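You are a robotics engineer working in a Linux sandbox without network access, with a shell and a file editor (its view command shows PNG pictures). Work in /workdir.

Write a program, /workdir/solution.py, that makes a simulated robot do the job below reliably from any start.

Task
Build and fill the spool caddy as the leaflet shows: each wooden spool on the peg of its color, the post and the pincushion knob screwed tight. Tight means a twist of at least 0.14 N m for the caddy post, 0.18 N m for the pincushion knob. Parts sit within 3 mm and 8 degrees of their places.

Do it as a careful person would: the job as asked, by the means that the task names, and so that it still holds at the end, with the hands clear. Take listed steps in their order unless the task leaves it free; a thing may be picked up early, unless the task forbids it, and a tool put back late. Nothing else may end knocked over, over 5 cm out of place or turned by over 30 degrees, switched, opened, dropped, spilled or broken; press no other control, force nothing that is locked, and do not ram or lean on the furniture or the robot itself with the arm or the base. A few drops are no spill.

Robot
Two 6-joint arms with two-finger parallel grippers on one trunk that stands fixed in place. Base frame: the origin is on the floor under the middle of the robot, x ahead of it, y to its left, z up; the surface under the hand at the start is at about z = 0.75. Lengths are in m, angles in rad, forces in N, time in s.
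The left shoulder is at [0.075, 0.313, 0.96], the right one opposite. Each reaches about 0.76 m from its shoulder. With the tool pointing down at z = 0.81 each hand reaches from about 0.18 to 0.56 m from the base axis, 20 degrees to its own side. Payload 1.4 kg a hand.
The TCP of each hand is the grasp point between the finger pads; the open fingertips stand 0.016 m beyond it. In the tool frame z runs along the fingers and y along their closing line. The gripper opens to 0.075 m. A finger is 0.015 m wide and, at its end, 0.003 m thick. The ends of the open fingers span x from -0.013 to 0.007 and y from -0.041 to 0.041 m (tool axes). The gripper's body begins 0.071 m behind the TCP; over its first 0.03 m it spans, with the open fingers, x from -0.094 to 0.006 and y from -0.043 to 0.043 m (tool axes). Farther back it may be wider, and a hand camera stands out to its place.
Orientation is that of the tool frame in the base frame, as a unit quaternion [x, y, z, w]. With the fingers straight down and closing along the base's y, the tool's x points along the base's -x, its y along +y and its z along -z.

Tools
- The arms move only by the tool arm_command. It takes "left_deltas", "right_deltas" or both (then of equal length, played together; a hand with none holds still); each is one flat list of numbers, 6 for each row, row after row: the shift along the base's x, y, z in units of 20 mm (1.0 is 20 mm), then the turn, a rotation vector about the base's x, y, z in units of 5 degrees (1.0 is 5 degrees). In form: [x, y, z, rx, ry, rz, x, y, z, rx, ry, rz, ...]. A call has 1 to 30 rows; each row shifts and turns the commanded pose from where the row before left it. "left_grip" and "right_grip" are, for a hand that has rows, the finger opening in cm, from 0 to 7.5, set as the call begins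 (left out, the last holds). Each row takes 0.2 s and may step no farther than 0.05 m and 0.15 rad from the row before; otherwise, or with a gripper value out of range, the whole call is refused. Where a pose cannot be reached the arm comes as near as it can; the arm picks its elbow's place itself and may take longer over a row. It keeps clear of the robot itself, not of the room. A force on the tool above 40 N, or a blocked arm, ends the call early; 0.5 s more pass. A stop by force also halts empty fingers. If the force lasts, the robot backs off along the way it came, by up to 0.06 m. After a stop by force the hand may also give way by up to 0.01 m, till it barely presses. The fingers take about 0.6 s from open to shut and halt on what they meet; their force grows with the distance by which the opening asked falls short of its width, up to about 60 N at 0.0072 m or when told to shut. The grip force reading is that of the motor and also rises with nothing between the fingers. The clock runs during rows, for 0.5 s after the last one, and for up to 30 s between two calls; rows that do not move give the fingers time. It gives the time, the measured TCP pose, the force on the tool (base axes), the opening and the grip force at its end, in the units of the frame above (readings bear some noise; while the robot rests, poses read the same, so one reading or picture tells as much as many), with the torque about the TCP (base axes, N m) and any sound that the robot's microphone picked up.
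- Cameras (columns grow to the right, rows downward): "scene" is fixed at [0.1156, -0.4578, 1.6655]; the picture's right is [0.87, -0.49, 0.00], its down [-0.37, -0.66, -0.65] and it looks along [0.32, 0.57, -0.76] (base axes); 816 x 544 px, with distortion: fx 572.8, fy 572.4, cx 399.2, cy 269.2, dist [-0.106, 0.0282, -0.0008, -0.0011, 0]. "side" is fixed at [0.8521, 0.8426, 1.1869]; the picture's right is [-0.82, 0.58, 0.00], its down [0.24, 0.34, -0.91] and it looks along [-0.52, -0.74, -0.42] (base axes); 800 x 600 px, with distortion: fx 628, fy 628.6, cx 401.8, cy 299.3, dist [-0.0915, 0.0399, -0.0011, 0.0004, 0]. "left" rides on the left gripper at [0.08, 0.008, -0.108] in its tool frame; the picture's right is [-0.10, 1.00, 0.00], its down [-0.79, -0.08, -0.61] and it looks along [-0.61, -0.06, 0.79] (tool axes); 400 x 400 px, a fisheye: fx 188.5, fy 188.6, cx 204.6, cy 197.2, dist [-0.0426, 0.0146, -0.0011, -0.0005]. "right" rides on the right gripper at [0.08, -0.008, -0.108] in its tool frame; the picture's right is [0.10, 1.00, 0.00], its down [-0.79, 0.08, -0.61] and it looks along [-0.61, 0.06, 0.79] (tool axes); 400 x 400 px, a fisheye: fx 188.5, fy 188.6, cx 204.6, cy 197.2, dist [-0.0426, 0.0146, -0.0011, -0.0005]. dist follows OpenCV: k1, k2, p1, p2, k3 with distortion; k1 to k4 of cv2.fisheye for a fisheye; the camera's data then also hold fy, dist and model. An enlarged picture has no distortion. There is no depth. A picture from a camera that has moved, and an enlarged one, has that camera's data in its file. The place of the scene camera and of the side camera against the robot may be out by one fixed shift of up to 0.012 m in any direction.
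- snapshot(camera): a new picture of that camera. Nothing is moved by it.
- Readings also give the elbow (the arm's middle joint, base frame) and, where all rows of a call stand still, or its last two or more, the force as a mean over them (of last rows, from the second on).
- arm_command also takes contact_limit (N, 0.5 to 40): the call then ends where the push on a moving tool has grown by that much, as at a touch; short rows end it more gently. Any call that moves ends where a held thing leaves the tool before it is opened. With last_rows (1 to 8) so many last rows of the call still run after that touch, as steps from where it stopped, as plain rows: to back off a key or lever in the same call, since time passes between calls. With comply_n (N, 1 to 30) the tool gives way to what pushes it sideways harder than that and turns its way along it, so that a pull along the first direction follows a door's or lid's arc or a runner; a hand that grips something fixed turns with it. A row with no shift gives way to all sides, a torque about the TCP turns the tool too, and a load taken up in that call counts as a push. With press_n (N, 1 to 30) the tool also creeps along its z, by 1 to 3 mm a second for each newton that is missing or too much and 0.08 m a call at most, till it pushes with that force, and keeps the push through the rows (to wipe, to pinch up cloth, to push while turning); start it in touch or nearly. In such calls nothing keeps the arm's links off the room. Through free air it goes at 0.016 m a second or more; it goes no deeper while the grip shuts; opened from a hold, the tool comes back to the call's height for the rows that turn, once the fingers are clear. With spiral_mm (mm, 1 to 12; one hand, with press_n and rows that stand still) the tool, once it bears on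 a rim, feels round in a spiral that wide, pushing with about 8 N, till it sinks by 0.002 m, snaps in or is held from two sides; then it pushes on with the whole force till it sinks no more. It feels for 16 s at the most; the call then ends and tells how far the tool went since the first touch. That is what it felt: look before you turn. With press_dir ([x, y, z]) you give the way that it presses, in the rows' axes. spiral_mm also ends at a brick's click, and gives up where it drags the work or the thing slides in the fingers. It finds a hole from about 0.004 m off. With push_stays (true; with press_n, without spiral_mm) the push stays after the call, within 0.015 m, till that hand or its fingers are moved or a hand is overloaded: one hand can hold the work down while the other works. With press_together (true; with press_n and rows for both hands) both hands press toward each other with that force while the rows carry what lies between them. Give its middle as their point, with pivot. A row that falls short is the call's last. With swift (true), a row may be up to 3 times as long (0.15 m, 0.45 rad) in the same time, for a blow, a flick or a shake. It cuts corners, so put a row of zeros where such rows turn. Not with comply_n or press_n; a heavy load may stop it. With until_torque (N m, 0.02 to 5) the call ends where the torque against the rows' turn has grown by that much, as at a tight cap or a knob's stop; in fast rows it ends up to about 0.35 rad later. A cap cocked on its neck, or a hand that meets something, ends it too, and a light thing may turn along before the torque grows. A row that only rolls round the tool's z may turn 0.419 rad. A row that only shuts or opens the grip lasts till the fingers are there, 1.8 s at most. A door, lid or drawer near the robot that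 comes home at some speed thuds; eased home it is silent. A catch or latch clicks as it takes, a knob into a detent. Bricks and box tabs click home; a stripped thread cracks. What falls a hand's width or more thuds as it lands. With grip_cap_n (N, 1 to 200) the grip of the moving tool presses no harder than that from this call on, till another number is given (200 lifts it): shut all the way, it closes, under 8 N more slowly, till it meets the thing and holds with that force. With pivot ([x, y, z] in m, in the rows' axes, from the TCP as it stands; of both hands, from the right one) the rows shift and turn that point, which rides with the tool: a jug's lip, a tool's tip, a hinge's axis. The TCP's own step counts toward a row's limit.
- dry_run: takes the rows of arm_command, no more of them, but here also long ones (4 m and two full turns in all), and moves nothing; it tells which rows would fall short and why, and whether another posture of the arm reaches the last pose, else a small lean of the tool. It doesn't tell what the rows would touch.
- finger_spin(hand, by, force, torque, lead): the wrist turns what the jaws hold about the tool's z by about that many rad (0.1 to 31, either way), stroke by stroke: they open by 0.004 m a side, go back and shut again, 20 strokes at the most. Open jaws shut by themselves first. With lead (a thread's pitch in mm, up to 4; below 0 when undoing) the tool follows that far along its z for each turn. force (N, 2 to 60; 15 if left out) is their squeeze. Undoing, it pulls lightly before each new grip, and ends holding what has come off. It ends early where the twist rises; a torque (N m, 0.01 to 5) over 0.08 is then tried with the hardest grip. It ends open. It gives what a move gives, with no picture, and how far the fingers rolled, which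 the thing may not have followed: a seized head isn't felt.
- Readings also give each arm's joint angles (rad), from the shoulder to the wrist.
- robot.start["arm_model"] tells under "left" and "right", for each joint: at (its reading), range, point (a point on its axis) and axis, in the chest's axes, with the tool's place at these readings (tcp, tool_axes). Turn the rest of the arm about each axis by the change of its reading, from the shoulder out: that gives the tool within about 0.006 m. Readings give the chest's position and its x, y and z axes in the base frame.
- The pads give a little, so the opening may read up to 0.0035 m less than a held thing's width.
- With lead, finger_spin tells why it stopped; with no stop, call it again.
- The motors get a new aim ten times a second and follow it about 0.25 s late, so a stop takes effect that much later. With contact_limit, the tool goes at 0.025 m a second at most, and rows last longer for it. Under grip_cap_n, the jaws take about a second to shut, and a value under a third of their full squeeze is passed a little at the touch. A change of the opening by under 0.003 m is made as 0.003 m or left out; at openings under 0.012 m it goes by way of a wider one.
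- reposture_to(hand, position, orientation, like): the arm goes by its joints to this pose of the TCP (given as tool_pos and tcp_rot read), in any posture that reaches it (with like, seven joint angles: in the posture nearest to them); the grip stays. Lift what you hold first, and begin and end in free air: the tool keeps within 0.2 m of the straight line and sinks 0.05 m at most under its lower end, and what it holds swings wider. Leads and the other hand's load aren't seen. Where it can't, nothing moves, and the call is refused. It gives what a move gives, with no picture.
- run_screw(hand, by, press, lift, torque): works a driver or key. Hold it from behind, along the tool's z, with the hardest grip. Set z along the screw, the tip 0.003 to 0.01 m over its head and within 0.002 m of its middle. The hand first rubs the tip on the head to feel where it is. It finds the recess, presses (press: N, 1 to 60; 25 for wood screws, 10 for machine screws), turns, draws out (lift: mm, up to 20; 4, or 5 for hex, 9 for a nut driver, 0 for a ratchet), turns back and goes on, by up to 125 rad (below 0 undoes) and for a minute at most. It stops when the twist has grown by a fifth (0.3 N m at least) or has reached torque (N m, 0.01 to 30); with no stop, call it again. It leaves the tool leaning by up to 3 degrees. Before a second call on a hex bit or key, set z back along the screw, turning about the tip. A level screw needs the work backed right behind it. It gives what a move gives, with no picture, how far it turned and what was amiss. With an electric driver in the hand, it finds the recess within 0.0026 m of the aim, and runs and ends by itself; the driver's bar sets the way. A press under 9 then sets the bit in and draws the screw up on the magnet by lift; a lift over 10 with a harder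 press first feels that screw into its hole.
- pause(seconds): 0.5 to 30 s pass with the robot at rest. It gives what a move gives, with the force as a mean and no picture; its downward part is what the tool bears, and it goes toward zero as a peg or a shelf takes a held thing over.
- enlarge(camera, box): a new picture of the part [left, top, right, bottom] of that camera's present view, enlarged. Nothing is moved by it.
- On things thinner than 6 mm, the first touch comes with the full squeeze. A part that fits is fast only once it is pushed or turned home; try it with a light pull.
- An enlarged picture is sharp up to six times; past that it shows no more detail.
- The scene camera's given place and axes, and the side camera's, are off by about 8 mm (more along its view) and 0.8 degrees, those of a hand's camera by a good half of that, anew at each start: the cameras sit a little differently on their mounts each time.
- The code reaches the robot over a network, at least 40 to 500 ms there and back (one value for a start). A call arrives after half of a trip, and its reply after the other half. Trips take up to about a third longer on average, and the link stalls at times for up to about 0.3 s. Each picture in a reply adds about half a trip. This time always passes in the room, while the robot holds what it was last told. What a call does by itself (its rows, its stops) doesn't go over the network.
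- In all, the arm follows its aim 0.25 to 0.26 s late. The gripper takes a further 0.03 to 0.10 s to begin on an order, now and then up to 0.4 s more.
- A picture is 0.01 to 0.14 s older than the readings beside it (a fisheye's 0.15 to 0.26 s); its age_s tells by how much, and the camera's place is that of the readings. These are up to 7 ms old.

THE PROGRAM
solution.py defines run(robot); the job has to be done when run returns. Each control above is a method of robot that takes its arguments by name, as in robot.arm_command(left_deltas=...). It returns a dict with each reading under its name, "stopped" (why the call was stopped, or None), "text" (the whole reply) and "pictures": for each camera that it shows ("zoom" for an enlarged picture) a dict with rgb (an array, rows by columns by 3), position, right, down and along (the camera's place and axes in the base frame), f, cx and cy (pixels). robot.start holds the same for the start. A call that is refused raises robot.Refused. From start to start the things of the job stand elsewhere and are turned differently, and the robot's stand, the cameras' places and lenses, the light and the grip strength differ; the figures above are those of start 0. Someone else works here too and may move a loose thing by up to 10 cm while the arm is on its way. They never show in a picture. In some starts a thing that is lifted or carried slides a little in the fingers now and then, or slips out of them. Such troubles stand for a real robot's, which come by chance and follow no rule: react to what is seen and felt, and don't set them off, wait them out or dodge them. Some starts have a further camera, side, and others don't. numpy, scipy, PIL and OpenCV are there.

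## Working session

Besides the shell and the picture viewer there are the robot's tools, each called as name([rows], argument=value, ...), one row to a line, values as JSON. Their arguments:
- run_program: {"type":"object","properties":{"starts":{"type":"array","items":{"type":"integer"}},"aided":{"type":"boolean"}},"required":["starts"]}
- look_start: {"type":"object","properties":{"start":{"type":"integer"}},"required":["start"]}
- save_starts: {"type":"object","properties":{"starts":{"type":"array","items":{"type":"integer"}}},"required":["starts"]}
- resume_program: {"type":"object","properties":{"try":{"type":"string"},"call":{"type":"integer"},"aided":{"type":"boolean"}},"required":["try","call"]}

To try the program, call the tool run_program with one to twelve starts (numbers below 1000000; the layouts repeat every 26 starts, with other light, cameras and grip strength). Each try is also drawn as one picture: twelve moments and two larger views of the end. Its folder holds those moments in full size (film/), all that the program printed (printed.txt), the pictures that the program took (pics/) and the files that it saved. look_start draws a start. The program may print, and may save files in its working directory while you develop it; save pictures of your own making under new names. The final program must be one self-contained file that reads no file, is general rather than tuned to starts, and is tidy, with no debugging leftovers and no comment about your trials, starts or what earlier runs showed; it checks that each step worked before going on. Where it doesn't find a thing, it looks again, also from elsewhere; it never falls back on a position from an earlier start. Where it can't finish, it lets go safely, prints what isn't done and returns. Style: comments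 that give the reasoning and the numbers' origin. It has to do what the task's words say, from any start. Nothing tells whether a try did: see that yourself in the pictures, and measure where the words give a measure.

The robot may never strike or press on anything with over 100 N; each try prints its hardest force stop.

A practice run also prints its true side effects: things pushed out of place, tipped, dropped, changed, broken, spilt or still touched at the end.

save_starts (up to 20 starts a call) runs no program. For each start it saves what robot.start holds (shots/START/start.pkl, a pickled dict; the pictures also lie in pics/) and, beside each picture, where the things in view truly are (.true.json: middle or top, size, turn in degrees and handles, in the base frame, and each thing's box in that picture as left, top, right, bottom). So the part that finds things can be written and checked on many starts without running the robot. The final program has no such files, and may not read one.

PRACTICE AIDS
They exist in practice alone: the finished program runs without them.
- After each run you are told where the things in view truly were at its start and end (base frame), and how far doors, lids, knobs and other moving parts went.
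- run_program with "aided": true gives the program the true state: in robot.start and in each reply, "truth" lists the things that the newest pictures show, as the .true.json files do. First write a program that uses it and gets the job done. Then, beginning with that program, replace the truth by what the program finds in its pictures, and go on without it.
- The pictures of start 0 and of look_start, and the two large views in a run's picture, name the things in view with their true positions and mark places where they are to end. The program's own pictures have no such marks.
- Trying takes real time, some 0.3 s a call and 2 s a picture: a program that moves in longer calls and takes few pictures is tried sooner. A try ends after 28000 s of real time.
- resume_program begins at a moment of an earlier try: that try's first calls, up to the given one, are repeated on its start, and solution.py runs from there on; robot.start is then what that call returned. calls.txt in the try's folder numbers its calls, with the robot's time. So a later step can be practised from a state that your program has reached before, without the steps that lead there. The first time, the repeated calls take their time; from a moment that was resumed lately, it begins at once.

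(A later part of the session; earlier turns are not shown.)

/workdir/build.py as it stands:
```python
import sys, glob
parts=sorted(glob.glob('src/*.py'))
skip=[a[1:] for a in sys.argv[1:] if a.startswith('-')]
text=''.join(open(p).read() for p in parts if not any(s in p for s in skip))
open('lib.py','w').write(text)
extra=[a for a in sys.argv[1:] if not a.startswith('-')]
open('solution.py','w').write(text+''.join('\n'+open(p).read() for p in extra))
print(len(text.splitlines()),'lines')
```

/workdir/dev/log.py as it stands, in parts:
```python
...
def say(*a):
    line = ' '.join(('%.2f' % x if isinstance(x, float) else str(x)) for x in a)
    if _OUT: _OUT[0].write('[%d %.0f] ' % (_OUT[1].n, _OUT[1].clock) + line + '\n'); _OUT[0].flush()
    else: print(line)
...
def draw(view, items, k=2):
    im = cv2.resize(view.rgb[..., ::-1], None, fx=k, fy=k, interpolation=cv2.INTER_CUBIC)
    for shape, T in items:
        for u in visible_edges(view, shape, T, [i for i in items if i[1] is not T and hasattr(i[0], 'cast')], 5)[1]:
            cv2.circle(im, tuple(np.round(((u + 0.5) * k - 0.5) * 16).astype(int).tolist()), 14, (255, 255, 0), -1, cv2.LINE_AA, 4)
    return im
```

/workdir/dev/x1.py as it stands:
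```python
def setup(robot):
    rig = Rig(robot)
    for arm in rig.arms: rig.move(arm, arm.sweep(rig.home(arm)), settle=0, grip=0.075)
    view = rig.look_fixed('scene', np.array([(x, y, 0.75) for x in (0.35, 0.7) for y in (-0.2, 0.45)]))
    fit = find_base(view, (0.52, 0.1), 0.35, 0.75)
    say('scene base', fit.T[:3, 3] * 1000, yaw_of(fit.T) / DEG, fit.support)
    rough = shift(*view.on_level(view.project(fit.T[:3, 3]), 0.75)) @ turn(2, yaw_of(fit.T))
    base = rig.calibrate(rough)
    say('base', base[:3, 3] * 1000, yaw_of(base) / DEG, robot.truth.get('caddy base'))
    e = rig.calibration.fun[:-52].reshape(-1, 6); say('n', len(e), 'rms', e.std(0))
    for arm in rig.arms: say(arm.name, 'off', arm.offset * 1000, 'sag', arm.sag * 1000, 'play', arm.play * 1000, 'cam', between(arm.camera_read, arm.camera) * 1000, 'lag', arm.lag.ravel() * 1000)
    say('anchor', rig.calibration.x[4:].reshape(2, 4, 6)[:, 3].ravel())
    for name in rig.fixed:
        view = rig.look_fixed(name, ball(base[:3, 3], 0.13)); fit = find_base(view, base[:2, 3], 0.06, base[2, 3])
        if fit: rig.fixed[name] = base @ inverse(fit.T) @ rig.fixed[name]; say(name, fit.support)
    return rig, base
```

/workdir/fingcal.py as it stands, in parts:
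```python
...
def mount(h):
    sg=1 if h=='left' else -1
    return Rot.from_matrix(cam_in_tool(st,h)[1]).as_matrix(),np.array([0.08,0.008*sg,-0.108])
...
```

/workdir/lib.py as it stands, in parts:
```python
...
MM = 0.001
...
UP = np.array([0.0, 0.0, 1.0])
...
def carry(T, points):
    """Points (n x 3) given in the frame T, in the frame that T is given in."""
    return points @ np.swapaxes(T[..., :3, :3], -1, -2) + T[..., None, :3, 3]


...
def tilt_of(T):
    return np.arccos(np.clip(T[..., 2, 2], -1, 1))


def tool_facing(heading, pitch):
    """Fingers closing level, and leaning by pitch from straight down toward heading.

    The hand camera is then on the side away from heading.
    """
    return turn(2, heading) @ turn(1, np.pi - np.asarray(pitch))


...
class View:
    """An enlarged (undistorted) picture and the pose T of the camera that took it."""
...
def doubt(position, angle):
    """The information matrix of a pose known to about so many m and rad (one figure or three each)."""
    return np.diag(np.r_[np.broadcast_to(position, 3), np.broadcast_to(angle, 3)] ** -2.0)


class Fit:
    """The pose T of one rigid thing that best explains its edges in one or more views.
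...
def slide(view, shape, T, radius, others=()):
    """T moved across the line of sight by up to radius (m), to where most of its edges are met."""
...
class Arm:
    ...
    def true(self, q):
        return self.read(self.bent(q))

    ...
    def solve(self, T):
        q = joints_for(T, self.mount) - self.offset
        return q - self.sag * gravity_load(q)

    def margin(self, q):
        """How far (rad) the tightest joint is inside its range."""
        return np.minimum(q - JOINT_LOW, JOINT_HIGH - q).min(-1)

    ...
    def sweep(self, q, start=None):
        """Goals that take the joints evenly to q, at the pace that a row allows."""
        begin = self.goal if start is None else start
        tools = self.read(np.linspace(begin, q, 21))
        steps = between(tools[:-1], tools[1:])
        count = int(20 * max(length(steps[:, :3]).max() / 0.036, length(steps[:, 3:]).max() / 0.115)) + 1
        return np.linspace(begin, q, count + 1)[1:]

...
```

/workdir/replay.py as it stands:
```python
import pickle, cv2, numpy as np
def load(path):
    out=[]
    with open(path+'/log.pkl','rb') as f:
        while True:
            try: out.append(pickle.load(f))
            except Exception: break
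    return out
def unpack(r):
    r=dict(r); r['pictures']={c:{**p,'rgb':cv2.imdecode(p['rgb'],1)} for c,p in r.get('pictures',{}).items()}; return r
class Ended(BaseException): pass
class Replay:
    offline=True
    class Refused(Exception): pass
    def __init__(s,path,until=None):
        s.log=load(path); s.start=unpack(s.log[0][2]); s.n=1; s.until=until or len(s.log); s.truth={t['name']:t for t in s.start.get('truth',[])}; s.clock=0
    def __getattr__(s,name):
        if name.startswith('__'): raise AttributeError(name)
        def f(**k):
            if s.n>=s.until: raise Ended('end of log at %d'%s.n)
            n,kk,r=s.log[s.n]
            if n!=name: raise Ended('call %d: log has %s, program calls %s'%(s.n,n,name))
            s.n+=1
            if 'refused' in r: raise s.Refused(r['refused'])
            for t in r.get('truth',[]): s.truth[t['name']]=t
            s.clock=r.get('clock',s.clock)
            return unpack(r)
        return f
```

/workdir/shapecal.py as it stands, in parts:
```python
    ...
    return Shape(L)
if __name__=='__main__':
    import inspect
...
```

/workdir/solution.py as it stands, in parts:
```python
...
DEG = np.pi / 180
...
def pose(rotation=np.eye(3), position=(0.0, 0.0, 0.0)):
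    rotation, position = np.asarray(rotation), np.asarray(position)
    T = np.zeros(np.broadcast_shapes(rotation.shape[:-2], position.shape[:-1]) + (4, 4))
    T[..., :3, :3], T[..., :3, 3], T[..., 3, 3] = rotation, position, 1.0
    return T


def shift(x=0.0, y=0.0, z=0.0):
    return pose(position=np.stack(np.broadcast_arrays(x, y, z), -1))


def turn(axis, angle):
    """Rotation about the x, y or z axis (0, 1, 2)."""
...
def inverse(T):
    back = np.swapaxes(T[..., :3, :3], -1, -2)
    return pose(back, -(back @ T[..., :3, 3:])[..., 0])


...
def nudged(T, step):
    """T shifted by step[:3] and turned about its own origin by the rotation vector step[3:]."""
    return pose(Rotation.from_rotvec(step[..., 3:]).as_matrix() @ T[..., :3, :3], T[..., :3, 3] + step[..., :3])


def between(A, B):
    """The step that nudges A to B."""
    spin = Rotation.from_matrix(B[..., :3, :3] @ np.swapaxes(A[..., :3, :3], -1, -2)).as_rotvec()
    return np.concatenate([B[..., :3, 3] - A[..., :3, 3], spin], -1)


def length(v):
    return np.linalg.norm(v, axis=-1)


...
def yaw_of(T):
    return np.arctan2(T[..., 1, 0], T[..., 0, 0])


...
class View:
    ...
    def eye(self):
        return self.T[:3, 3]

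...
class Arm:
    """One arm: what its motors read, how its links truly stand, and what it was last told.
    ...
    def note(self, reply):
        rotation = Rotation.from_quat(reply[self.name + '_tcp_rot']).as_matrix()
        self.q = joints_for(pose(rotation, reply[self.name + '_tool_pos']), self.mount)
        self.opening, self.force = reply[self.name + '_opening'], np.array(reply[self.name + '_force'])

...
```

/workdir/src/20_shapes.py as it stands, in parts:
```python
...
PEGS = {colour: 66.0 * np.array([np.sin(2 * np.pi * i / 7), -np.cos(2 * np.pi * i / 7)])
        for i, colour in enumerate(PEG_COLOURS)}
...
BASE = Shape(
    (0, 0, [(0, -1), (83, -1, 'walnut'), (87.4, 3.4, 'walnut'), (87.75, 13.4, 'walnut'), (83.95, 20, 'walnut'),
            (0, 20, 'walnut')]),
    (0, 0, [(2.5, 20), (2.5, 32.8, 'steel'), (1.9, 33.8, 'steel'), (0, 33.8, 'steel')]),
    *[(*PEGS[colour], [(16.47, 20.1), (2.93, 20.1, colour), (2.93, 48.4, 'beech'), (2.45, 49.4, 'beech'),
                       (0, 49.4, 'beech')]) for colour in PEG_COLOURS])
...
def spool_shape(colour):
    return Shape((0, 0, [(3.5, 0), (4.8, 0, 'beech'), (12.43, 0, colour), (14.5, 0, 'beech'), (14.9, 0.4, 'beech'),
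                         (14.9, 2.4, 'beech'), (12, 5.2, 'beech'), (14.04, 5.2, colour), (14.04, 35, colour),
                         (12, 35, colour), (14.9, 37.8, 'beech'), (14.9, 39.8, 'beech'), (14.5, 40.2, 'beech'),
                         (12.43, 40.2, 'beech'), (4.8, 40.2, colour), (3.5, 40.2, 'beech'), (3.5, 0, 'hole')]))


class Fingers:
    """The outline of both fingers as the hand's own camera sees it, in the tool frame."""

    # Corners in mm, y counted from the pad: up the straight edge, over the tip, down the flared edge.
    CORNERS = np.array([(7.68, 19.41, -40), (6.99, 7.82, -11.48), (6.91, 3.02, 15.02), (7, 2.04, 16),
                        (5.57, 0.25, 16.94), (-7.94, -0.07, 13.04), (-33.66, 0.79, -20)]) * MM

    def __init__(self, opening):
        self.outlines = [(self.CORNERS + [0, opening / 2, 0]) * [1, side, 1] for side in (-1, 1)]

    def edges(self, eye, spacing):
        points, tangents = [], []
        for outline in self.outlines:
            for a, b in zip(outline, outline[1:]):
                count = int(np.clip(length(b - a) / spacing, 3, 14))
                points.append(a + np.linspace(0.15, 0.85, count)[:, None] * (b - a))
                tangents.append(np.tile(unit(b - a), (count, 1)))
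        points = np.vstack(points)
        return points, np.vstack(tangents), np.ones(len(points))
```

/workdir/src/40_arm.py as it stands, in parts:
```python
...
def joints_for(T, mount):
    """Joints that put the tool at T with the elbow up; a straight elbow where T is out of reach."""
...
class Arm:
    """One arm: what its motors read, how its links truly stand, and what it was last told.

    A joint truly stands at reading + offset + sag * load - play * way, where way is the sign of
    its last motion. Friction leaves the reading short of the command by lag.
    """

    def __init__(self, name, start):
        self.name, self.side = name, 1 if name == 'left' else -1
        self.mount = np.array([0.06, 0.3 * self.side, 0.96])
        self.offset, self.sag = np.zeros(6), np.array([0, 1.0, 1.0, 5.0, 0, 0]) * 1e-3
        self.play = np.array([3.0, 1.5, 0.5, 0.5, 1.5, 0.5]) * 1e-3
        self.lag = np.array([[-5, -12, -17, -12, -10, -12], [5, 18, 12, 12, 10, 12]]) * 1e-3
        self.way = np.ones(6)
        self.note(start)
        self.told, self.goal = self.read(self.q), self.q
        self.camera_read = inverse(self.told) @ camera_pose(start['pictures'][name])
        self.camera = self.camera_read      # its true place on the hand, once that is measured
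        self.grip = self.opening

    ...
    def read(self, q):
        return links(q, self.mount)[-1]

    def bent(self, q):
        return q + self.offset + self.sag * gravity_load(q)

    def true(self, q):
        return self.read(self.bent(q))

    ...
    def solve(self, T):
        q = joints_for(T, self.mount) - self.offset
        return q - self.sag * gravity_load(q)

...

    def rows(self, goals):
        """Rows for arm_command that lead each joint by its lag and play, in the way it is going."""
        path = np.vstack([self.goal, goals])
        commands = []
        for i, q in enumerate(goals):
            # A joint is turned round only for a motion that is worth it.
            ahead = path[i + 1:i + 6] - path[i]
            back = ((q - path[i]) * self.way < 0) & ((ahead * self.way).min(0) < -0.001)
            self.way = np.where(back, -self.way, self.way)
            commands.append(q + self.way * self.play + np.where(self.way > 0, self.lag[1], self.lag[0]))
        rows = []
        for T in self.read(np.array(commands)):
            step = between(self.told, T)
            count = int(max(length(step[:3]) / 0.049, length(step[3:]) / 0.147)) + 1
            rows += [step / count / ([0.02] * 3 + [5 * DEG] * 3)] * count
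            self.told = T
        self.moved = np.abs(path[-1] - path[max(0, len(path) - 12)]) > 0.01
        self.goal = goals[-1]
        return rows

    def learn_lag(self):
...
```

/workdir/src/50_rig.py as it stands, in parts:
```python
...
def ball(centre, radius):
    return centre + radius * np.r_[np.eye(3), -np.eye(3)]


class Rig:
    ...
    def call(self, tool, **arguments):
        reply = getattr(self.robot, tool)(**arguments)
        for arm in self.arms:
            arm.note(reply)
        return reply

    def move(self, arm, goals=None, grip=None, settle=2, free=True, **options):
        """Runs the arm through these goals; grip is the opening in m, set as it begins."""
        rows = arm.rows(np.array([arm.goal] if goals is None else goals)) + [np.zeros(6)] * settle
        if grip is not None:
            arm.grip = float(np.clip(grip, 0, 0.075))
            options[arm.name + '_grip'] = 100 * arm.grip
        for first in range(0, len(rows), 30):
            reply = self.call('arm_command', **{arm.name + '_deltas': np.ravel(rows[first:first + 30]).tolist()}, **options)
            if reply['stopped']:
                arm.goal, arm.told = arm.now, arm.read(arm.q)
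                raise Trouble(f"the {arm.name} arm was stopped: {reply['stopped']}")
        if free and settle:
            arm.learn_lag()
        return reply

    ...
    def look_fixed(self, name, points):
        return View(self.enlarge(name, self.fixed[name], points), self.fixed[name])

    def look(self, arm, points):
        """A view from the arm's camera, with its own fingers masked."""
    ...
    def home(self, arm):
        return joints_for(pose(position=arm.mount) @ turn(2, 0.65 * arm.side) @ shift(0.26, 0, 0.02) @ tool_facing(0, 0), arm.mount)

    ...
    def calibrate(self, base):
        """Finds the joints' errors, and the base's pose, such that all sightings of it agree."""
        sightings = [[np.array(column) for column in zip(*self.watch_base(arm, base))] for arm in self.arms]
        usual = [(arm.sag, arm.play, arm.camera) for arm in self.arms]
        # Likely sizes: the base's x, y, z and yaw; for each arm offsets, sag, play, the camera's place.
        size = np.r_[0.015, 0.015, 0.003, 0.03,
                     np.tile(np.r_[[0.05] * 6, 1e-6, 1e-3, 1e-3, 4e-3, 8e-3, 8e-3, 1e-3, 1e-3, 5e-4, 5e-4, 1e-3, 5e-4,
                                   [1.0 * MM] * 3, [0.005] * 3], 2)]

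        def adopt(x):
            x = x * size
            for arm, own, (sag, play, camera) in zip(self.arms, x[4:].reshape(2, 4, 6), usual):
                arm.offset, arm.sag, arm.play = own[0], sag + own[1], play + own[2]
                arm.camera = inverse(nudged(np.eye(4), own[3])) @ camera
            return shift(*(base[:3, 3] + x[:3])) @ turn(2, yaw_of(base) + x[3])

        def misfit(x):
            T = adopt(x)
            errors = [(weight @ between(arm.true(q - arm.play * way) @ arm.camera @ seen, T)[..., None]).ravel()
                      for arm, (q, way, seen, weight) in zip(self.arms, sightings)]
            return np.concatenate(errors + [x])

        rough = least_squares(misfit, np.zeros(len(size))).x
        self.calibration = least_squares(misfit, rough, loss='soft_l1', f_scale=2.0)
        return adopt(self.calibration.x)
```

```bash
cd /workdir && ls runs/009_start0; sed -n '1,5p;46,51p' runs/009_start0/calls.txt | cut -c1-150; python3 - <<'E'
import re
s=open('src/40_arm.py').read()
s=s.replace("""    A joint truly stands at reading + offset + sag * load - play * way, where way is the sign of
    its last motion. Friction leaves the reading short of the command by lag.""","""    A joint truly stands at reading + offset + sag * load - play * way, where way is the sign of
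    its last motion, and the whole arm stands a little askew. Friction leaves the reading short of
    the command by lag. The figures below are typical ones; calibration and use refine them.""")
s=s.replace("""np.array([0, 1.0, 1.0, 5.0, 0, 0]) * 1e-3
        self.play = np.array([3.0, 1.5, 0.5, 0.5, 1.5, 0.5]) * 1e-3
        self.lag = np.array([[-5, -12, -17, -12, -10, -12], [5, 18, 12, 12, 10, 12]]) * 1e-3
""","""np.array([0, 0.75, 1.4, 5.5, 7.0, 0]) * 1e-3
        self.play = np.array([3.0, 1.3, 0.4, 0.7, 1.9, 1.0]) * 1e-3
        self.askew = np.eye(4)
        self.lag = np.array([[-3.5, -16, -20, -15, -13, -11], [3.5, 20, 12, 12, 13, 11]]) * 1e-3
""")
s=s.replace("return self.read(self.bent(q))","return self.askew @ self.read(self.bent(q))")
s=s.replace("q = joints_for(T, self.mount) - self.offset","q = joints_for(inverse(self.askew) @ T, self.mount) - self.offset")
open('src/40_arm.py','w').write(s)
s=open('src/50_rig.py').read()
a=s.index("        # Likely sizes"); b=s.index("        def misfit(x):\n            T = adopt")
s=s[:a]+'''        # Likely sizes of the unknowns, in mm and mrad.
        size = 1e-3 * np.r_[10, 10, 2, 20, np.tile(np.r_[     # the base: x, y, z, yaw; then for each arm:
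            12, 15, 12, 50, 40, 60,             # offsets
            0, 0.4, 0.7, 1.5, 4, 1,             # sag, for each N m
            0.5, 0.7, 0.4, 0.5, 0.6, 0.5,       # play
            1, 1, 1, 5, 5, 5,                   # the camera's place, beyond what the fingers showed
            8, 4, 4, 5, 8, 0], 2)]              # the arm's stand, which leans back by about 20 mrad

        def adopt(x):
            x = x * size
            for arm, own, (sag, play, camera) in zip(self.arms, x[4:].reshape(2, 5, 6), usual):
                arm.offset, arm.sag, arm.play = own[0], sag + own[1], play + own[2]
                arm.camera = inverse(nudged(np.eye(4), own[3])) @ camera
                arm.askew = nudged(pose(position=arm.mount) @ turn(1, -0.02), own[4]) @ pose(position=-arm.mount)
            return shift(*(base[:3, 3] + x[:3])) @ turn(2, yaw_of(base) + x[3])

'''+s[b:]
s=s.replace("""                arm.goal, arm.told = arm.now, arm.read(arm.q)
""","""                arm.halt(told[first:first + 31])
""").replace("""        rows = arm.rows(np.array([arm.goal] if goals is None else goals)) + [np.zeros(6)] * settle
""","""        told = arm.commands(np.array([arm.goal] if goals is None else goals), settle)
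        rows = between(told[:-1], told[1:]) / np.repeat([0.02, 5 * DEG], 3)
""").replace("np.ravel(rows[first:first + 30]).tolist()","rows[first:first + 30].ravel().tolist()")
open('src/50_rig.py','w').write(s)
s=open('src/40_arm.py').read()
s=s.replace('''    def rows(self, goals):
        """Rows for arm_command that lead each joint by its lag and play, in the way it is going."""''','''    def commands(self, goals, rests):
        """Poses to command, from the last one on: each joint is led by its lag and play."""''')
a=s.index("        rows = []\n"); b=s.index("        self.moved =")
s=s[:a]+'''        told = [self.told]
        for T in self.read(np.array(commands)):
            step = between(told[-1], T)
            count = int(max(length(step[:3]) / 0.049, length(step[3:]) / 0.147)) + 1
            told += list(nudged(told[-1], np.arange(1, count + 1)[:, None] / count * step))
'''+s[b:]
s=s.replace('''        self.goal = goals[-1]
        return rows
''','''        self.goal, self.told = goals[-1], told[-1]
        return np.array(told + [self.told] * rests)

    def halt(self, told):
        """After a stop the robot's commanded pose lies on the rows' line, as far as the tool got."""
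        fine = nudged(told[:-1, None], (np.linspace(0, 1, 21)[:, None] * between(told[:-1], told[1:])[:, None]))
        fine = fine.reshape(-1, 4, 4)
        self.told = fine[length(between(fine, self.read(self.q)) * np.repeat([1, 0.05], 3)).argmin()]
        self.goal = self.now
''')
open('src/40_arm.py','w').write(s)
s=open('dev/x1.py').read()
s=s.replace("[:-52]","[:-64]").replace("reshape(2, 4, 6)[:, 3].ravel()","reshape(2, 5, 6)[:, 3:].ravel()").replace(", robot.truth.get('caddy base'))",", robot.truth.get('caddy base', {}).get('centre'))")
open('dev/x1.py','w').write(s)
E
python3 build.py dev/log.py dev/x1.py && python3 - <<'E'
from solution import *
from replay import *
for run in ('009_start0','009_start4'):
    r=Replay('runs/'+run); t=time.time(); setup(r); print(time.time()-t)
E
```

```text
calls.txt
film
film.png
log.pkl
pics
printed.txt
say.txt
solution.py
1 1.9 s arm_command
2 3.6 s arm_command
3 3.7 s enlarge
4 7.7 s arm_command
5 7.7 s enlarge
46 61.0 s enlarge
47 66.3 s arm_command
48 67.2 s enlarge
49 67.4 s enlarge
50 71.9 s arm_command
51 73.9 s arm_command
738 lines
scene base [515.95  94.4  755.44] -100.77 0.88
base [515.82  95.33 750.82] -100.57 [0.523, 0.092, 0.775]
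n 18 rms [1.57 0.83 0.45 0.56 0.65 0.76]
left off [  1.65  18.67  -3.44  71.26  23.75 -40.62] sag [ 0.    0.72  1.35  6.05 12.49  0.  ] play [2.84 1.69 0.63 0.22 1.81 0.96] cam [-5.58 -4.07  6.97  5.66  3.84 -1.66] lag [ -3.08 -17.87 -26.02 -19.63 -22.74 -11.1    1.21  30.66   5.36   9.12  20.79   8.36]
right off [   7.46    4.63   -7.46  -10.71   21.76 -100.87] sag [ 0.    0.74  1.22  5.88  9.06 -0.  ] play [2.7  0.93 0.33 0.57 2.62 1.13] cam [ 3.97  2.89 -1.2  -3.75 11.49  3.95] lag [  0.   -16.25 -31.76 -25.18 -21.23 -12.27   3.65  33.16   9.42  16.26  17.62  11.86]
anchor [ 0.83  0.14  0.94 -0.5  -1.4   0.02  0.94  0.16 -0.8  -0.62 -0.69  0.    1.05 -0.33  0.26 -0.58 -1.55  0.18 -0.69 -0.07 -0.06 -0.68  0.7   0.  ]
scene 0.91
side 0.92
2.1890690326690674
scene base [524.36  12.99 751.63] -91.13 0.89
base [520.02  20.11 750.01] -91.39 [0.521, 0.018, 0.775]
n 18 rms [1.19 2.03 0.54 0.47 0.56 1.22]
left off [  0.82  10.85   0.16   4.22   2.56 -47.41] sag [ 0.    0.67  1.15  4.85 11.42  0.  ] play [3.07 0.61 0.46 0.9  1.93 1.22] cam [ 0.53 -0.95  3.79  6.96 -4.01  1.8 ] lag [ -1.44 -16.92 -30.58 -17.07 -18.62 -10.42  -1.86  25.84   9.52  11.45  20.15  11.28]
right off [ -4.83   7.29   5.98 -10.56  46.03  20.74] sag [0.   0.54 1.12 4.61 9.93 0.  ] play [1.37 0.21 0.29 0.58 1.92 0.92] cam [ 2.05  4.35 -2.33 -1.63  4.89 -4.96] lag [ -7.26 -22.97 -38.86 -19.72  -7.27 -19.75  -0.08  33.06  17.27  11.4   30.55   1.85]
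anchor [ 0.54 -0.52  0.3  -0.12 -0.57  0.17  0.1   0.6  -0.2   0.32 -0.4   0.    0.22 -0.76  0.9  -0.75 -1.04  0.13  0.14 -0.94  0.19 -1.09  0.38  0.  ]
scene 0.89
side 0.91
2.932222843170166
```

```bash
cd /workdir && python3 - <<'E'
s=open('src/20_shapes.py').read()
s=s.replace("""np.array([(7.68, 19.41, -40), (6.99, 7.82, -11.48), (6.91, 3.02, 15.02), (7, 2.04, 16),
                        (5.57, 0.25, 16.94), (-7.94, -0.07, 13.04), (-33.66, 0.79, -20)]) * MM""","""np.array([(6.7, 19.4, -40.9), (6.0, 7.82, -12.4), (5.9, 3.02, 14.1), (6.0, 2.04, 15.1),
                        (4.57, 0.25, 16.05), (-8.94, -0.07, 12.15), (-34.7, 0.8, -20.9)]) * MM""")
open('src/20_shapes.py','w').write(s)
s=open('src/50_rig.py').read()
s=s.replace("1, 1, 1, 5, 5, 5,                   #","0.3, 0.3, 0.3, 5, 5, 5,             #")
open('src/50_rig.py','w').write(s)
s=open('dev/log.py').read()
s+='''
def save_state(robot, name, state):
    if type(robot).__name__ != 'Replay':
        pickle.dump((robot.n - 1, state), open('state_%s.pkl' % name, 'wb')); say('STATE', name, 'after call', robot.n - 1)
'''
open('dev/log.py','w').write(s)
E
cat > dev/x3lib.py <<'E'
import copy
def bearing(arm, p): return np.arctan2(p[1] - arm.mount[1], p[0] - arm.mount[0])
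def span(shape, T, extra=0.0): return ball(T[:3, 3] + T[:3, 2] * shape.height / 2, max(shape.radius, shape.height / 2) + extra)
def get_setup(robot, saved):
    if robot.start['clock'] > 1:
        n, (rig, base) = pickle.load(open(saved, 'rb')); rig.robot = robot
    else:
        rig, base = setup(robot); r = rig.robot; rig.robot = None; rig.calibration = None; save_state(robot, 'cal', (rig, base)); rig.robot = r
    return rig, base
def travel(rig, arm, T, high=0.93, **k):
    a = arm.true(arm.goal); a = shift(z=max(0, high - a[2, 3])) @ a; b = shift(z=max(0, high - T[2, 3])) @ T
    p1 = arm.line(a, 0.12); p2 = arm.sweep(arm.solve(b), p1[-1]); p3 = arm.line(T, 0.1, b)
    assert arm.margin(np.r_[p1, p2, p3]).min() > -0.1, 'reach'
    rig.move(arm, np.r_[p1, p2, p3], **k)
def err(arm, T): return between(T, arm.tool) * np.repeat([1000, 1 / DEG], 3)
def pick(rig, arm, shape, T, tool, width, tag, squeeze=0.005):
    rel = T[:3, 3] + T[:3, 2] * shape.height / 2
    travel(rig, arm, shift(z=0.05) @ tool, grip=width + 0.016)
    v = rig.look(arm, span(shape, T, 0.02)); f = Fit([(v, shape)], slide(v, shape, T, 0.012), doubt(0.004, 0.03))
    d = f.T[:3, 3] + f.T[:3, 2] * shape.height / 2 - rel
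    say(tag, 'hover err', err(arm, shift(z=0.05) @ tool), 'part moved', d * 1000, 'sup', f.support, 'tilt', tilt_of(f.T) / DEG)
    tool = pose(position=d) @ tool; up = shift(z=0.035) @ tool
    rig.move(arm, np.r_[arm.line(up, 0.06), arm.line(tool, 0.05, up)]); say(tag, 'grasp err', err(arm, tool), arm.force)
    held = inverse(arm.tool) @ f.T
    r = rig.move(arm, grip=width - squeeze, settle=3, free=False); say(tag, 'opening', arm.opening * 1000, r[arm.name + '_finger_force'])
    rig.move(arm, arm.line(shift(z=0.05) @ tool))
    v = rig.look(arm, span(shape, arm.tool @ held, 0.008)); f = Fit([(v, shape)], slide(v, shape, arm.tool @ held, 0.004), doubt(0.003, 0.06))
    cv2.imwrite(tag + '_held.png', draw(v, [(shape, f.T)]))
    new = inverse(arm.tool) @ f.T; say(tag, 'in hand change', between(held, new) * np.repeat([1000, 1 / DEG], 3), 'sup', f.support, 'sd', np.sqrt(np.diag(np.linalg.inv(f.information))) * 1000)
    return new
def gauge(rig, arm, shape, held, base, seat, tag, others=(), cams=('scene', 'side')):
    """held part's foot relative to the seat (base frame point), from the hand's camera; compared with the fixed ones"""
    T = arm.tool @ held
    v = rig.look(arm, np.r_[span(shape, T, 0.008), ball(carry(base, seat[None])[0], 0.05)])
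    b = Fit([(v, BASE)], slide(v, BASE, base, 0.005, [(shape, T)]), doubt(0.005, 0.01), [(shape, T)] + list(others))
    f = Fit([(v, shape)], slide(v, shape, T, 0.003), doubt(0.003, 0.06), [(BASE, b.T)] + list(others))
    cv2.imwrite(tag + '.png', draw(v, [(shape, f.T), (BASE, b.T)]))
    rel = inverse(b.T) @ f.T; world = base @ rel; loc = turn(2, -yaw_of(arm.tool @ turn(2, np.pi)))[:3, :3]
    off = world[:3, 3] - carry(base, seat[None])[0]
    line = [tag, 'off', loc @ off * 1000, 'lean', loc @ world[:3, 2] / DEG, 'sup', b.support, f.support, 'base', between(base, b.T)[[0, 1, 2, 5]] * 1000]
    if cams:
        sights = [(View({'rgb': v.rgb, 'f': v.f, 'cx': v.centre[0], 'cy': v.centre[1]}, base @ inverse(b.T) @ v.T), shape)]; sights[0][0].covered = v.covered
        for c in cams:
            w = rig.look_fixed(c, np.r_[span(shape, T, 0.008), ball(base[:3, 3], 0.09)])
            bb = Fit([(w, BASE)], slide(w, BASE, base, 0.005), doubt(0.002, 0.002), [(shape, world)] + list(others)); w.T = base @ inverse(bb.T) @ w.T
            g = Fit([sights[0], (w, shape)], world, doubt(0.003, 0.06), [(BASE, base)] + list(others), reaches=(4, 3, 2, 2)); g1 = Fit([(w, shape)], g.T, doubt(1e-5, 1e-5), reaches=(2,))
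            line += [c, loc @ (g.T[:3, 3] - world[:3, 3]) * 1000, g1.support]
    say(*line)
    return inverse(arm.tool) @ f.T, world, off, b.T
def align(rig, arm, shape, held, base, tip, tag, others=(), tol=0.0007, tries=4, cams=('scene', 'side')):
    for i in range(tries):
        held, world, off, seen = gauge(rig, arm, shape, held, base, tip, '%s_%d' % (tag, i), others, cams if i == 0 else ())
        lean = np.cross(world[:3, 2], UP)
        if length(off[:2]) < tol and length(lean) < 1.5 * DEG and off[2] < 0.006 or i == tries - 1: return held, off
        goal = nudged(arm.tool @ held, np.r_[-off + 0.003 * UP, lean]) @ inverse(held)
        q = arm.solve(goal); back = np.array([0.010, -0.028, -0.012, 0.032, 0.02, 0.024])
        rig.move(arm, np.r_[arm.sweep(q + back), [q + back], np.linspace(q + back, q, 4)[1:]])
def truth_at(robot, name): return np.array(robot.truth[name]['centre'])
E
cat > dev/x3.py <<'E'
@logged
def run(robot):
    rig, base = get_setup(robot, '')
    arm = rig.left; others = []
    for colour, mode in (('green', 'direct'), ('yellow', 'spiral'), ('orange', 'direct'), ('red', 'spiral2'), ('white', 'sweep'), ('purple', 'sweep')):
        rig.look_fixed('scene', ball(np.array([0.5, 0.3, 0.75]), 0.3))
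        t = robot.truth[colour + ' wooden spool']; shape = spool_shape(colour)
        if t['tilt'] > 5: continue
        T = shift(*(np.array(t['centre']) - 0.02 * UP)); pitch = 35 * DEG
        tool = pose(position=T[:3, 3] + 0.031 * UP) @ tool_facing(bearing(arm, T[:3, 3]), pitch) @ shift(0.003, 0, -0.003)
        if arm.margin(arm.solve(tool)) < 0: continue
        held = pick(rig, arm, shape, T, tool, 0.0295, colour)
        tip = np.r_[PEGS[colour], 49.4] * MM; P = carry(base, tip[None])[0]
        cur = arm.tool @ held; cur = nudged(cur, np.r_[0, 0, 0, np.cross(cur[:3, 2], UP)])
        part = pose(position=P + 0.008 * UP) @ turn(2, bearing(arm, P) - bearing(arm, T[:3, 3])) @ pose(cur[:3, :3])
        travel(rig, arm, part @ inverse(held), high=0.89)
        held, off = align(rig, arm, shape, held, base, tip, colour, others, tol=0.0007 if mode == 'direct' else 0.002)
        start = arm.true(arm.goal); t0 = robot.clock
        if mode == 'direct':
            rig.move(arm, arm.line(shift(z=-off[2] - 0.008) @ start, 0.025), free=False)
        elif mode == 'sweep':
            low = shift(z=-off[2] - 0.005) @ start; y = start[:3, 1] * 0.003
            path = [arm.line(low, 0.025)]; prev = low
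            for d in (y, -y, 0 * y):
                nxt = pose(position=d) @ low; path.append(arm.line(nxt, 0.005, prev)); prev = nxt
            rig.move(arm, np.vstack(path), free=False)
        else:
            if mode == 'spiral2': rig.move(arm, arm.line(pose(position=start[:3, 1] * 0.002) @ start), free=False); gauge(rig, arm, shape, held, base, tip, colour + '_pre', others, ())
            r = rig.call('arm_command', left_deltas=[0.0] * 12, press_n=4, spiral_mm=4, press_dir=[0, 0, -1]); say(r['stopped'], '|', r['text'].split('chest axes')[-1][-300:])
            arm.told = arm.read(arm.q); arm.goal = arm.now
        say(mode, 'took', robot.clock - t0, 'F', arm.force)
        held, world, off, seen = gauge(rig, arm, shape, held, base, tip, colour + '_in', others, ())
        if off[2] > -0.002: say('NOT IN')
        if off[2] > -0.02: rig.move(arm, arm.line(shift(z=-0.024 - off[2]) @ arm.true(arm.goal), 0.04), free=False); held, world, off, seen = gauge(rig, arm, shape, held, base, tip, colour + '_low', others, ())
        rig.move(arm, grip=0.040, settle=2, free=False)
        rig.move(arm, arm.line(shift(z=0.05) @ arm.true(arm.goal)))
        seat = base @ shift(*(np.r_[PEGS[colour], 20] * MM))
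        gauge(rig, arm, shape, inverse(arm.tool) @ seat, base, tip, colour + '_done', others, ()); others.append((shape, seat))
    travel(rig, arm, arm.true(rig.home(arm)))
E
python3 build.py dev/log.py dev/x1.py dev/x3lib.py dev/x3.py
```

```text
738 lines
```

run_program(starts=[4], aided=true)

```text
start 4: the program ran to its end; ended at 71 s after 49 calls; force stops 0; side effects: none; picture: runs/010_start4/film.png
truly, at the start (base frame, m): caddy base middle [0.521, 0.018, 0.775], turned -92.0 degrees; green wooden spool middle [0.46, 0.307, 0.779], turned -169.0 degrees; white wooden spool middle [0.472, 0.248, 0.779], turned -169.0 degrees; red wooden spool middle [0.609, 0.278, 0.779], turned 176.0 degrees; purple wooden spool middle [0.519, 0.318, 0.779], turned -169.0 degrees; yellow wooden spool middle [0.531, 0.26, 0.779], turned -169.0 degrees; blue wooden spool middle [0.681, 0.319, 0.77], turned 92.0 degrees; orange wooden spool middle [0.525, 0.471, 0.77], turned 166.0 degrees; upper caddy tier middle [0.498, -0.155, 0.769], turned -90.0 degrees; pink-wound steel bobbin middle [0.442, -0.285, 0.765], turned -82.0 degrees; pink-wound steel bobbin middle [0.51, -0.297, 0.765], turned 20.0 degrees; pink-wound steel bobbin middle [0.3, -0.035, 0.756], turned -26.0 degrees; brass thimble middle [0.588, -0.299, 0.77], turned 146.0 degrees; caddy post middle [0.331, 0.377, 0.764], turned 156.0 degrees; pincushion knob middle [0.768, -0.232, 0.772], turned 23.0 degrees; spool board middle [0.531, 0.26, 0.754], turned -79.0 degrees
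truly, at the end (base frame, m): caddy base middle [0.521, 0.018, 0.775], turned -92.0 degrees; green wooden spool middle [0.46, 0.307, 0.779], turned -169.0 degrees; white wooden spool middle [0.472, 0.248, 0.779], turned -169.0 degrees; red wooden spool middle [0.609, 0.278, 0.779], turned 176.0 degrees; purple wooden spool middle [0.519, 0.318, 0.779], turned -169.0 degrees; yellow wooden spool middle [0.531, 0.26, 0.779], turned -169.0 degrees; blue wooden spool middle [0.681, 0.319, 0.77], turned 92.0 degrees; orange wooden spool middle [0.525, 0.471, 0.77], turned 166.0 degrees; upper caddy tier middle [0.498, -0.155, 0.769], turned -90.0 degrees; pink-wound steel bobbin middle [0.442, -0.285, 0.765], turned -82.0 degrees; pink-wound steel bobbin middle [0.51, -0.297, 0.765], turned 20.0 degrees; pink-wound steel bobbin middle [0.3, -0.035, 0.756], turned -26.0 degrees; brass thimble middle [0.588, -0.299, 0.77], turned 146.0 degrees; caddy post middle [0.331, 0.377, 0.764], turned 156.0 degrees; pincushion knob middle [0.768, -0.232, 0.772], turned 23.0 degrees; spool board middle [0.531, 0.26, 0.754], turned -79.0 degrees
tup(robot, '')
                ~~~~~~~~~^^^^^^^^^^^
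  File "solution.py", line 806, in get_setup
    rig, base = setup(robot); r = rig.robot; rig.robot = None; rig.calibration = None; save_state(robot, 'cal', (rig, base)); rig.robot = r
                                                                                       ~~~~~~~~~~^^^^^^^^^^^^^^^^^^^^^^^^^^^
  File "solution.py", line 780, in save_state
    pickle.dump((robot.n - 1, state), open('state_%s.pkl' % name, 'wb')); say('STATE', name, 'after call', robot.n - 1)
    ~~~~~~~~~~~^^^^^^^^^^^^^^^^^^^^^^^^^^^^^^^^^^^^^^^^^^^^^^^^^^^^^^^^^
_pickle.PicklingError: Can't pickle <class '<run_path>.Rig'>: import of module '<run_path>' failed
```

```bash
cd /workdir; d=$(ls -d runs/*_start4 | tail -1); echo $d; tail -n +9 $d/say.txt | sed 's/  */ /g' | cut -c1-330
```

```text
runs/010_start4
[50 70] Traceback (most recent call last):
 File "solution.py", line 767, in run
 try: main(r)
 ~~~~^^^
 File "solution.py", line 860, in run
 rig, base = get_setup(robot, '')
 ~~~~~~~~~^^^^^^^^^^^
 File "solution.py", line 806, in get_setup
 rig, base = setup(robot); r = rig.robot; rig.robot = None; rig.calibration = None; save_state(robot, 'cal', (rig, base)); rig.robot = r
 ~~~~~~~~~~^^^^^^^^^^^^^^^^^^^^^^^^^^^
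 File "solution.py", line 780, in save_state
 pickle.dump((robot.n - 1, state), open('state_%s.pkl' % name, 'wb')); say('STATE', name, 'after call', robot.n - 1)
 ~~~~~~~~~~~^^^^^^^^^^^^^^^^^^^^^^^^^^^^^^^^^^^^^^^^^^^^^^^^^^^^^^^^^
_pickle.PicklingError: Can't pickle <class '<run_path>.Rig'>: import of module '<run_path>' failed

[50 70] real time 102.89
```

```bash
cd /workdir && python3 - <<'E'
s=open('dev/log.py').read()
s=s[:s.index('def save_state')]+'''
class _P(pickle.Pickler):
    def persistent_id(s, o):
        if o is s.robot: return 'robot'
        if isinstance(o, (type, Shape, type(say))) or isinstance(o, Shape):
            for k, v in globals().items():
                if v is o and k[0] != '_': return 'g:' + k
class _U(pickle.Unpickler):
    def persistent_load(s, k): return s.robot if k == 'robot' else globals()[k[2:]]
def save_state(robot, name, state):
    with open('state_%s.pkl' % name, 'wb') as f:
        p = _P(f); p.robot = robot; p.dump(state)
    say('STATE', name, 'after call', robot.n - 1)
def load_state(robot, path):
    u = _U(open(path, 'rb')); u.robot = robot; return u.load()
'''
open('dev/log.py','w').write(s)
s=open('dev/x3lib.py').read()
a=s.index('def get_setup'); b=s.index('def travel')
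s=s[:a]+'''def get_setup(robot, saved):
    if robot.start['clock'] > 1: return load_state(robot, saved)
    rig, base = setup(robot); rig.calibration = None; save_state(robot, 'cal', (rig, base))
    return rig, base
'''+s[b:]
open('dev/x3lib.py','w').write(s)
E
sed -i "s#get_setup(robot, '')#get_setup(robot, '/workdir/state_cal4.pkl')#" dev/x3.py; python3 build.py dev/log.py dev/x1.py dev/x3lib.py dev/x3.py && python3 - <<'E'
from solution import *
from replay import *
r=Replay('runs/010_start4'); get_setup(r,'')
E
mv state_cal.pkl state_cal4.pkl; tail -2 runs/010_start4/calls.txt
```

```text
738 lines
scene base [524.34  12.99 751.6 ] -91.13 0.89
base [520.59  20.09 750.38] -91.23 [0.521, 0.018, 0.775]
n 18 rms [0.67 1.43 0.5  0.31 0.45 0.76]
left off [  3.33  11.74  -0.07   3.16   1.24 -48.95] sag [0.   0.65 1.14 4.8  9.38 0.  ] play [2.96 0.95 0.37 0.65 1.73 1.29] cam [ 0.   -1.38  3.28  6.57 -3.98  3.05] lag [ -4.98 -15.86 -12.64 -14.44 -14.45  -7.7    0.05  14.56  14.8    9.28  10.6    9.14]
right off [-8.18  5.26  0.95 -4.63 47.27 16.21] sag [ 0.    0.7   1.06  3.71 10.14  0.  ] play [2.65 1.33 0.71 0.63 2.12 1.35] cam [ 1.42  3.3  -2.42 -4.37  5.5  -5.53] lag [ -3.38 -14.69 -18.1  -16.47 -14.99 -11.84   5.57  17.75  16.18  11.43  16.3   10.97]
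anchor [ 0.08 -0.04 -0.07  0.02 -0.6   0.09  0.1   0.49 -0.21  0.54 -0.38  0.   -0.7  -0.2   0.09 -0.28 -1.21  0.12  0.09 -0.81 -0.16 -1.14  0.39  0.  ]
scene 0.88
side 0.92
STATE cal after call 49
48 71.1 s enlarge
49 71.4 s enlarge
```

resume_program(try="010_start4", call=47, aided=true)

```text
start 4: the program ran to its end; ended at 100 s after 25 calls; force stops 0; side effects: none; picture: runs/011_start4/film.png
truly, at the start (base frame, m): caddy base middle [0.521, 0.018, 0.775], turned -92.0 degrees; green wooden spool middle [0.46, 0.307, 0.779], turned -169.0 degrees; white wooden spool middle [0.472, 0.248, 0.779], turned -169.0 degrees; red wooden spool middle [0.609, 0.278, 0.779], turned 176.0 degrees; purple wooden spool middle [0.519, 0.318, 0.779], turned -169.0 degrees; yellow wooden spool middle [0.531, 0.26, 0.779], turned -169.0 degrees; blue wooden spool middle [0.681, 0.319, 0.77], turned 92.0 degrees; orange wooden spool middle [0.525, 0.471, 0.77], turned 166.0 degrees; upper caddy tier middle [0.498, -0.155, 0.769], turned -90.0 degrees; pink-wound steel bobbin middle [0.442, -0.285, 0.765], turned -82.0 degrees; pink-wound steel bobbin middle [0.51, -0.297, 0.765], turned 20.0 degrees; pink-wound steel bobbin middle [0.3, -0.035, 0.756], turned -26.0 degrees; brass thimble middle [0.588, -0.299, 0.77], turned 146.0 degrees; caddy post middle [0.331, 0.377, 0.764], turned 156.0 degrees; pincushion knob middle [0.768, -0.232, 0.772], turned 23.0 degrees; spool board middle [0.531, 0.26, 0.754], turned -79.0 degrees
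truly, at the end (base frame, m): caddy base middle [0.521, 0.018, 0.775], turned -92.0 degrees; green wooden spool middle [0.643, -0.041, 0.77], turned -18.0 degrees; white wooden spool middle [0.472, 0.248, 0.779], turned -169.0 degrees; red wooden spool middle [0.609, 0.278, 0.779], turned 176.0 degrees; purple wooden spool middle [0.519, 0.318, 0.779], turned -169.0 degrees; yellow wooden spool middle [0.531, 0.26, 0.779], turned -169.0 degrees; blue wooden spool middle [0.681, 0.319, 0.77], turned 92.0 degrees; orange wooden spool middle [0.525, 0.471, 0.77], turned 166.0 degrees; upper caddy tier middle [0.498, -0.155, 0.769], turned -90.0 degrees; pink-wound steel bobbin middle [0.442, -0.285, 0.765], turned -82.0 degrees; pink-wound steel bobbin middle [0.51, -0.297, 0.765], turned 20.0 degrees; pink-wound steel bobbin middle [0.3, -0.035, 0.756], turned -26.0 degrees; brass thimble middle [0.588, -0.299, 0.77], turned 146.0 degrees; caddy post middle [0.331, 0.377, 0.764], turned 156.0 degrees; pincushion knob middle [0.768, -0.232, 0.772], turned 23.0 degrees; spool caddy leaflet middle [0.76, 0.04, 0.883], turned -90.0 degrees
Traceback (most recent call last):
  File "solution.py", line 767, in run
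    try: main(r)
         ~~~~^^^
  File "solution.py", line 879, in run
    held = pick(rig, arm, shape, T, tool, 0.0295, colour)
  File "solution.py", line 826, in pick
    travel(rig, arm, shift(z=0.05) @ tool, grip=width + 0.016)
    ~~~~~~^^^^^^^^^^^^^^^^^^^^^^^^^^^^^^^^^^^^^^^^^^^^^^^^^^^^
  File "solution.py", line 821, in travel
    assert arm.margin(np.r_[p1, p2, p3]).min() > -0.1, 'reach'
           ^^^^^^^^^^^^^^^^^^^^^^^^^^^^^^^^^^^^^^^^^^
AssertionError: reach
```

```bash
cd /workdir; d=$(ls -d runs/*_start4* | tail -1); echo $d; cat $d/say.txt | sed 's/  */ /g' | cut -c1-330
```

```text
runs/011_start4
[4 74] green hover err [-2. -0.34 -0.05 0.04 0.49 0.06] part moved [-0.48 2.33 0.82] sup 0.83 tilt 0.18
[5 77] green grasp err [-0.58 -2.69 0.45 -0.26 -0.15 -0.58] [ 1.1 -0.1 3.7]
[6 78] green opening 28.90 34.70
[8 80] green in hand change [ 0.48 -2.82 -0.24 0.27 0.11 -0.19] sup 0.72 sd [ 0.08 0.03 0.03 1.29 1.39 60. ]
[12 84] green_0 off [-1.55 -6.95 8.27] lean [ 0.46 0.17 57.29] sup 0.99 0.75 base [ 1.67 2.29 -0. 4.04] scene [ 1.09 -0.13 -0.21] 0.63 side [ 0.29 -0. -0.09] 0.11
[14 87] green_1 off [-1.15 5.48 4.21] lean [ 0.03 -0.18 57.3 ] sup 0.99 0.76 base [-0.37 0.38 -0.49 1.47]
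[16 89] green_2 off [-1.55 2.57 2.41] lean [-0.01 0.02 57.3 ] sup 0.99 0.78 base [-0.31 0.14 -0.51 2.42]
[18 92] green_3 off [-1.72 2.91 5.07] lean [ 0.01 -0.11 57.3 ] sup 0.98 0.78 base [-0.7 0.45 -2.12 2.19]
[19 94] direct took 1.80 F [ 3. -0.7 5. ]
[20 94] green_in off [3.68 2.67 0.64] lean [-1.02 -0.06 57.29] sup 1.00 0.78 base [-0.48 -0.19 -0.86 2. ]
[20 94] NOT IN
[22 96] green_low off [10.5 1.38 -0.7 ] lean [ 7.86 -0.06 56.75] sup 0.96 0.74 base [-0.83 0.21 -1.88 0.24]
[25 99] green_done off [ 0.77 2.85 -26.79] lean [ 3.07 1.65 57.19] sup 1.00 0.10 base [-1.08 -1.29 -0.2 -1. ]
[26 99] Traceback (most recent call last):
 File "solution.py", line 767, in run
 try: main(r)
 ~~~~^^^
 File "solution.py", line 879, in run
 held = pick(rig, arm, shape, T, tool, 0.0295, colour)
 File "solution.py", line 826, in pick
 travel(rig, arm, shift(z=0.05) @ tool, grip=width + 0.016)
 ~~~~~~^^^^^^^^^^^^^^^^^^^^^^^^^^^^^^^^^^^^^^^^^^^^^^^^^^^^
 File "solution.py", line 821, in travel
 assert arm.margin(np.r_[p1, p2, p3]).min() > -0.1, 'reach'
 ^^^^^^^^^^^^^^^^^^^^^^^^^^^^^^^^^^^^^^^^^^
AssertionError: reach

[26 99] real time 53.99
```

```bash
cd /workdir && cat > t10.py <<'E'
from solution import *
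from replay import *
import sys
def told_series(runs):
    L=[]
    for r,n in runs: l=load('runs/'+r); L+=l[(1 if L else 0):n]
    st=unpack(L[0][2]); arms={h:Arm(h,st) for h in ('left','right')}; out=[]
    for name,k,r in L[1:]:
        if name!='arm_command': continue
        for h,a in arms.items():
            if h+'_deltas' not in k: continue
            Ts=[a.told]
            for row in np.reshape(k[h+'_deltas'],(-1,6)): Ts.append(nudged(Ts[-1],row*np.repeat([0.02,5*DEG],3)))
            a.told=Ts[-1]; a.note(r); out.append((h,joints_for(np.array(Ts),a.mount),a.q.copy()))
    return out
if __name__=='__main__':
  np.set_printoptions(precision=0)
  for h,qs,q in told_series([('010_start4',48),('011_start4',None)]):
    if h=='left': print(len(qs),'q',np.round(q,2).tolist(),'cmd-read',(qs[-1]-q)*1000,'j1 last steps',np.diff(qs[-9:,0])*1000)
E
python3 t10.py | sed 's/  */ /g'
```

```text
7 q [0.65, 0.13, 0.13, 1.32, -0.01, 0.03] cmd-read [ 6. 17. 12. -15. -8. -42.] j1 last steps [16. 9. 9. 9. 9. 9.]
19 q [-0.22, -0.54, 0.99, 0.39, -0.34, 0.38] cmd-read [ -6. -4. 14. -20. -14. 16.] j1 last steps [-62. -62. -62. -62. -62. 0. 0. 0.]
9 q [-0.55, 0.04, 0.62, 0.14, -0.14, 0.15] cmd-read [ -6. 12. -18. -23. 10. -11.] j1 last steps [-67. -65. -65. -65. -65. 0. 0. 0.]
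9 q [-0.46, 0.27, -0.01, 0.97, 0.01, -0.03] cmd-read [ 2. 16. -17. 12. 13. -14.] j1 last steps [31. 17. 17. 17. 17. 0. 0. 0.]
11 q [-0.95, -0.22, 0.72, 0.63, 0.58, -0.88] cmd-read [-11. -15. 20. -16. 18. -16.] j1 last steps [-70. -70. -70. -70. -70. 0. 0. 0.]
9 q [-1.23, 0.3, -0.04, 1.21, 0.75, -1.43] cmd-read [ -2. 13. -12. 1. 15. -7.] j1 last steps [-57. -54. -54. -54. -54. 0. 0. 0.]
10 q [-1.05, 0.98, -0.89, 1.27, 0.77, -1.3] cmd-read [ 3. 15. -11. 4. 15. 14.] j1 last steps [27. 27. 27. 27. 27. 0. 0. 0.]
23 q [-0.44, 0.94, -0.88, 1.33, -0.31, 1.05] cmd-read [ 3. -25. -21. 12. -9. 11.] j1 last steps [33. 33. 33. 33. 33. 0. 0. 0.]
11 q [0.17, 0.5, -0.35, 1.24, -0.71, 1.32] cmd-read [ -2. -18. 11. -14. -17. 7.] j1 last steps [86. 86. 86. 86. 86. 0. 0. 0.]
9 q [0.15, -0.07, 0.53, 0.84, -0.69, 1.19] cmd-read [ -2. -14. 16. -14. 8. -6.] j1 last steps [-15. -1. -1. -1. -1. 0. 0. 0.]
18 q [0.65, 0.12, 0.14, 1.31, -0.01, 0.02] cmd-read [ 5. 18. -23. 20. 22. -33.] j1 last steps [29. 29. 29. 29. 29. 29. 29. 29.]
18 q [0.0, 0.28, 0.6, 0.08, 0.01, 0.04] cmd-read [ -2. 15. 17. -25. 7. 13.] j1 last steps [-71. -0. -0. -0. -0. -0. 0. 0.]
9 q [0.01, 0.41, 0.67, -0.13, -0.01, 0.05] cmd-read [ 4. 18. 11. -17. -7. 9.] j1 last steps [14. 3. -0. -0. -0. -0. 0. 0.]
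5 q [0.01, 0.41, 0.67, -0.13, -0.01, 0.05] cmd-read [ 4. 20. 8. -14. -6. 7.] j1 last steps [-0. 0. 0. 0.]
7 q [0.01, 0.28, 0.61, 0.07, -0.01, 0.05] cmd-read [ 4. -20. -17. 12. -7. 8.] j1 last steps [0. 0. 0. 0. 0. 0.]
20 q [-0.55, 1.04, -0.69, 0.59, -0.03, 0.05] cmd-read [ 0. 18. 12. -20. -7. -8.] j1 last steps [-51. -51. -51. -0. -0. -0. 0. 0.]
8 q [-0.53, 1.04, -0.66, 0.56, -0.03, 0.06] cmd-read [ -5. 21. 10. -22. -12. -8.] j1 last steps [ 27. 0. -11. -3. -3. 0. 0.]
8 q [-0.54, 1.04, -0.65, 0.56, -0.03, 0.05] cmd-read [ -6. 23. -1. -13. -10. -6.] j1 last steps [ 11. 0. -11. -3. -3. 0. 0.]
9 q [-0.54, 1.03, -0.65, 0.56, -0.03, 0.05] cmd-read [ -6. 28. -6. -13. -10. -11.] j1 last steps [ 8. 8. -0. -11. -3. -3. 0. 0.]
6 q [-0.54, 1.04, -0.65, 0.52, -0.03, 0.05] cmd-read [ -6. 32. 16. -18. -8. -10.] j1 last steps [-0. -0. -0. 0. 0.]
7 q [-0.54, 1.05, -0.62, 0.43, -0.03, 0.05] cmd-read [-7. 55. 27. 6. -3. -5.] j1 last steps [-0. -0. -0. -0. 0. 0.]
4 q [-0.54, 1.09, -0.59, 0.42, -0.03, 0.05] cmd-read [-5. 18. 5. 10. -5. -6.] j1 last steps [0. 0. 0.]
7 q [-0.54, 1.05, -0.71, 0.62, -0.03, 0.05] cmd-read [ -1. -35. -2. 2. -5. 15.] j1 last steps [8. 0. 0. 0. 0. 0.]
```

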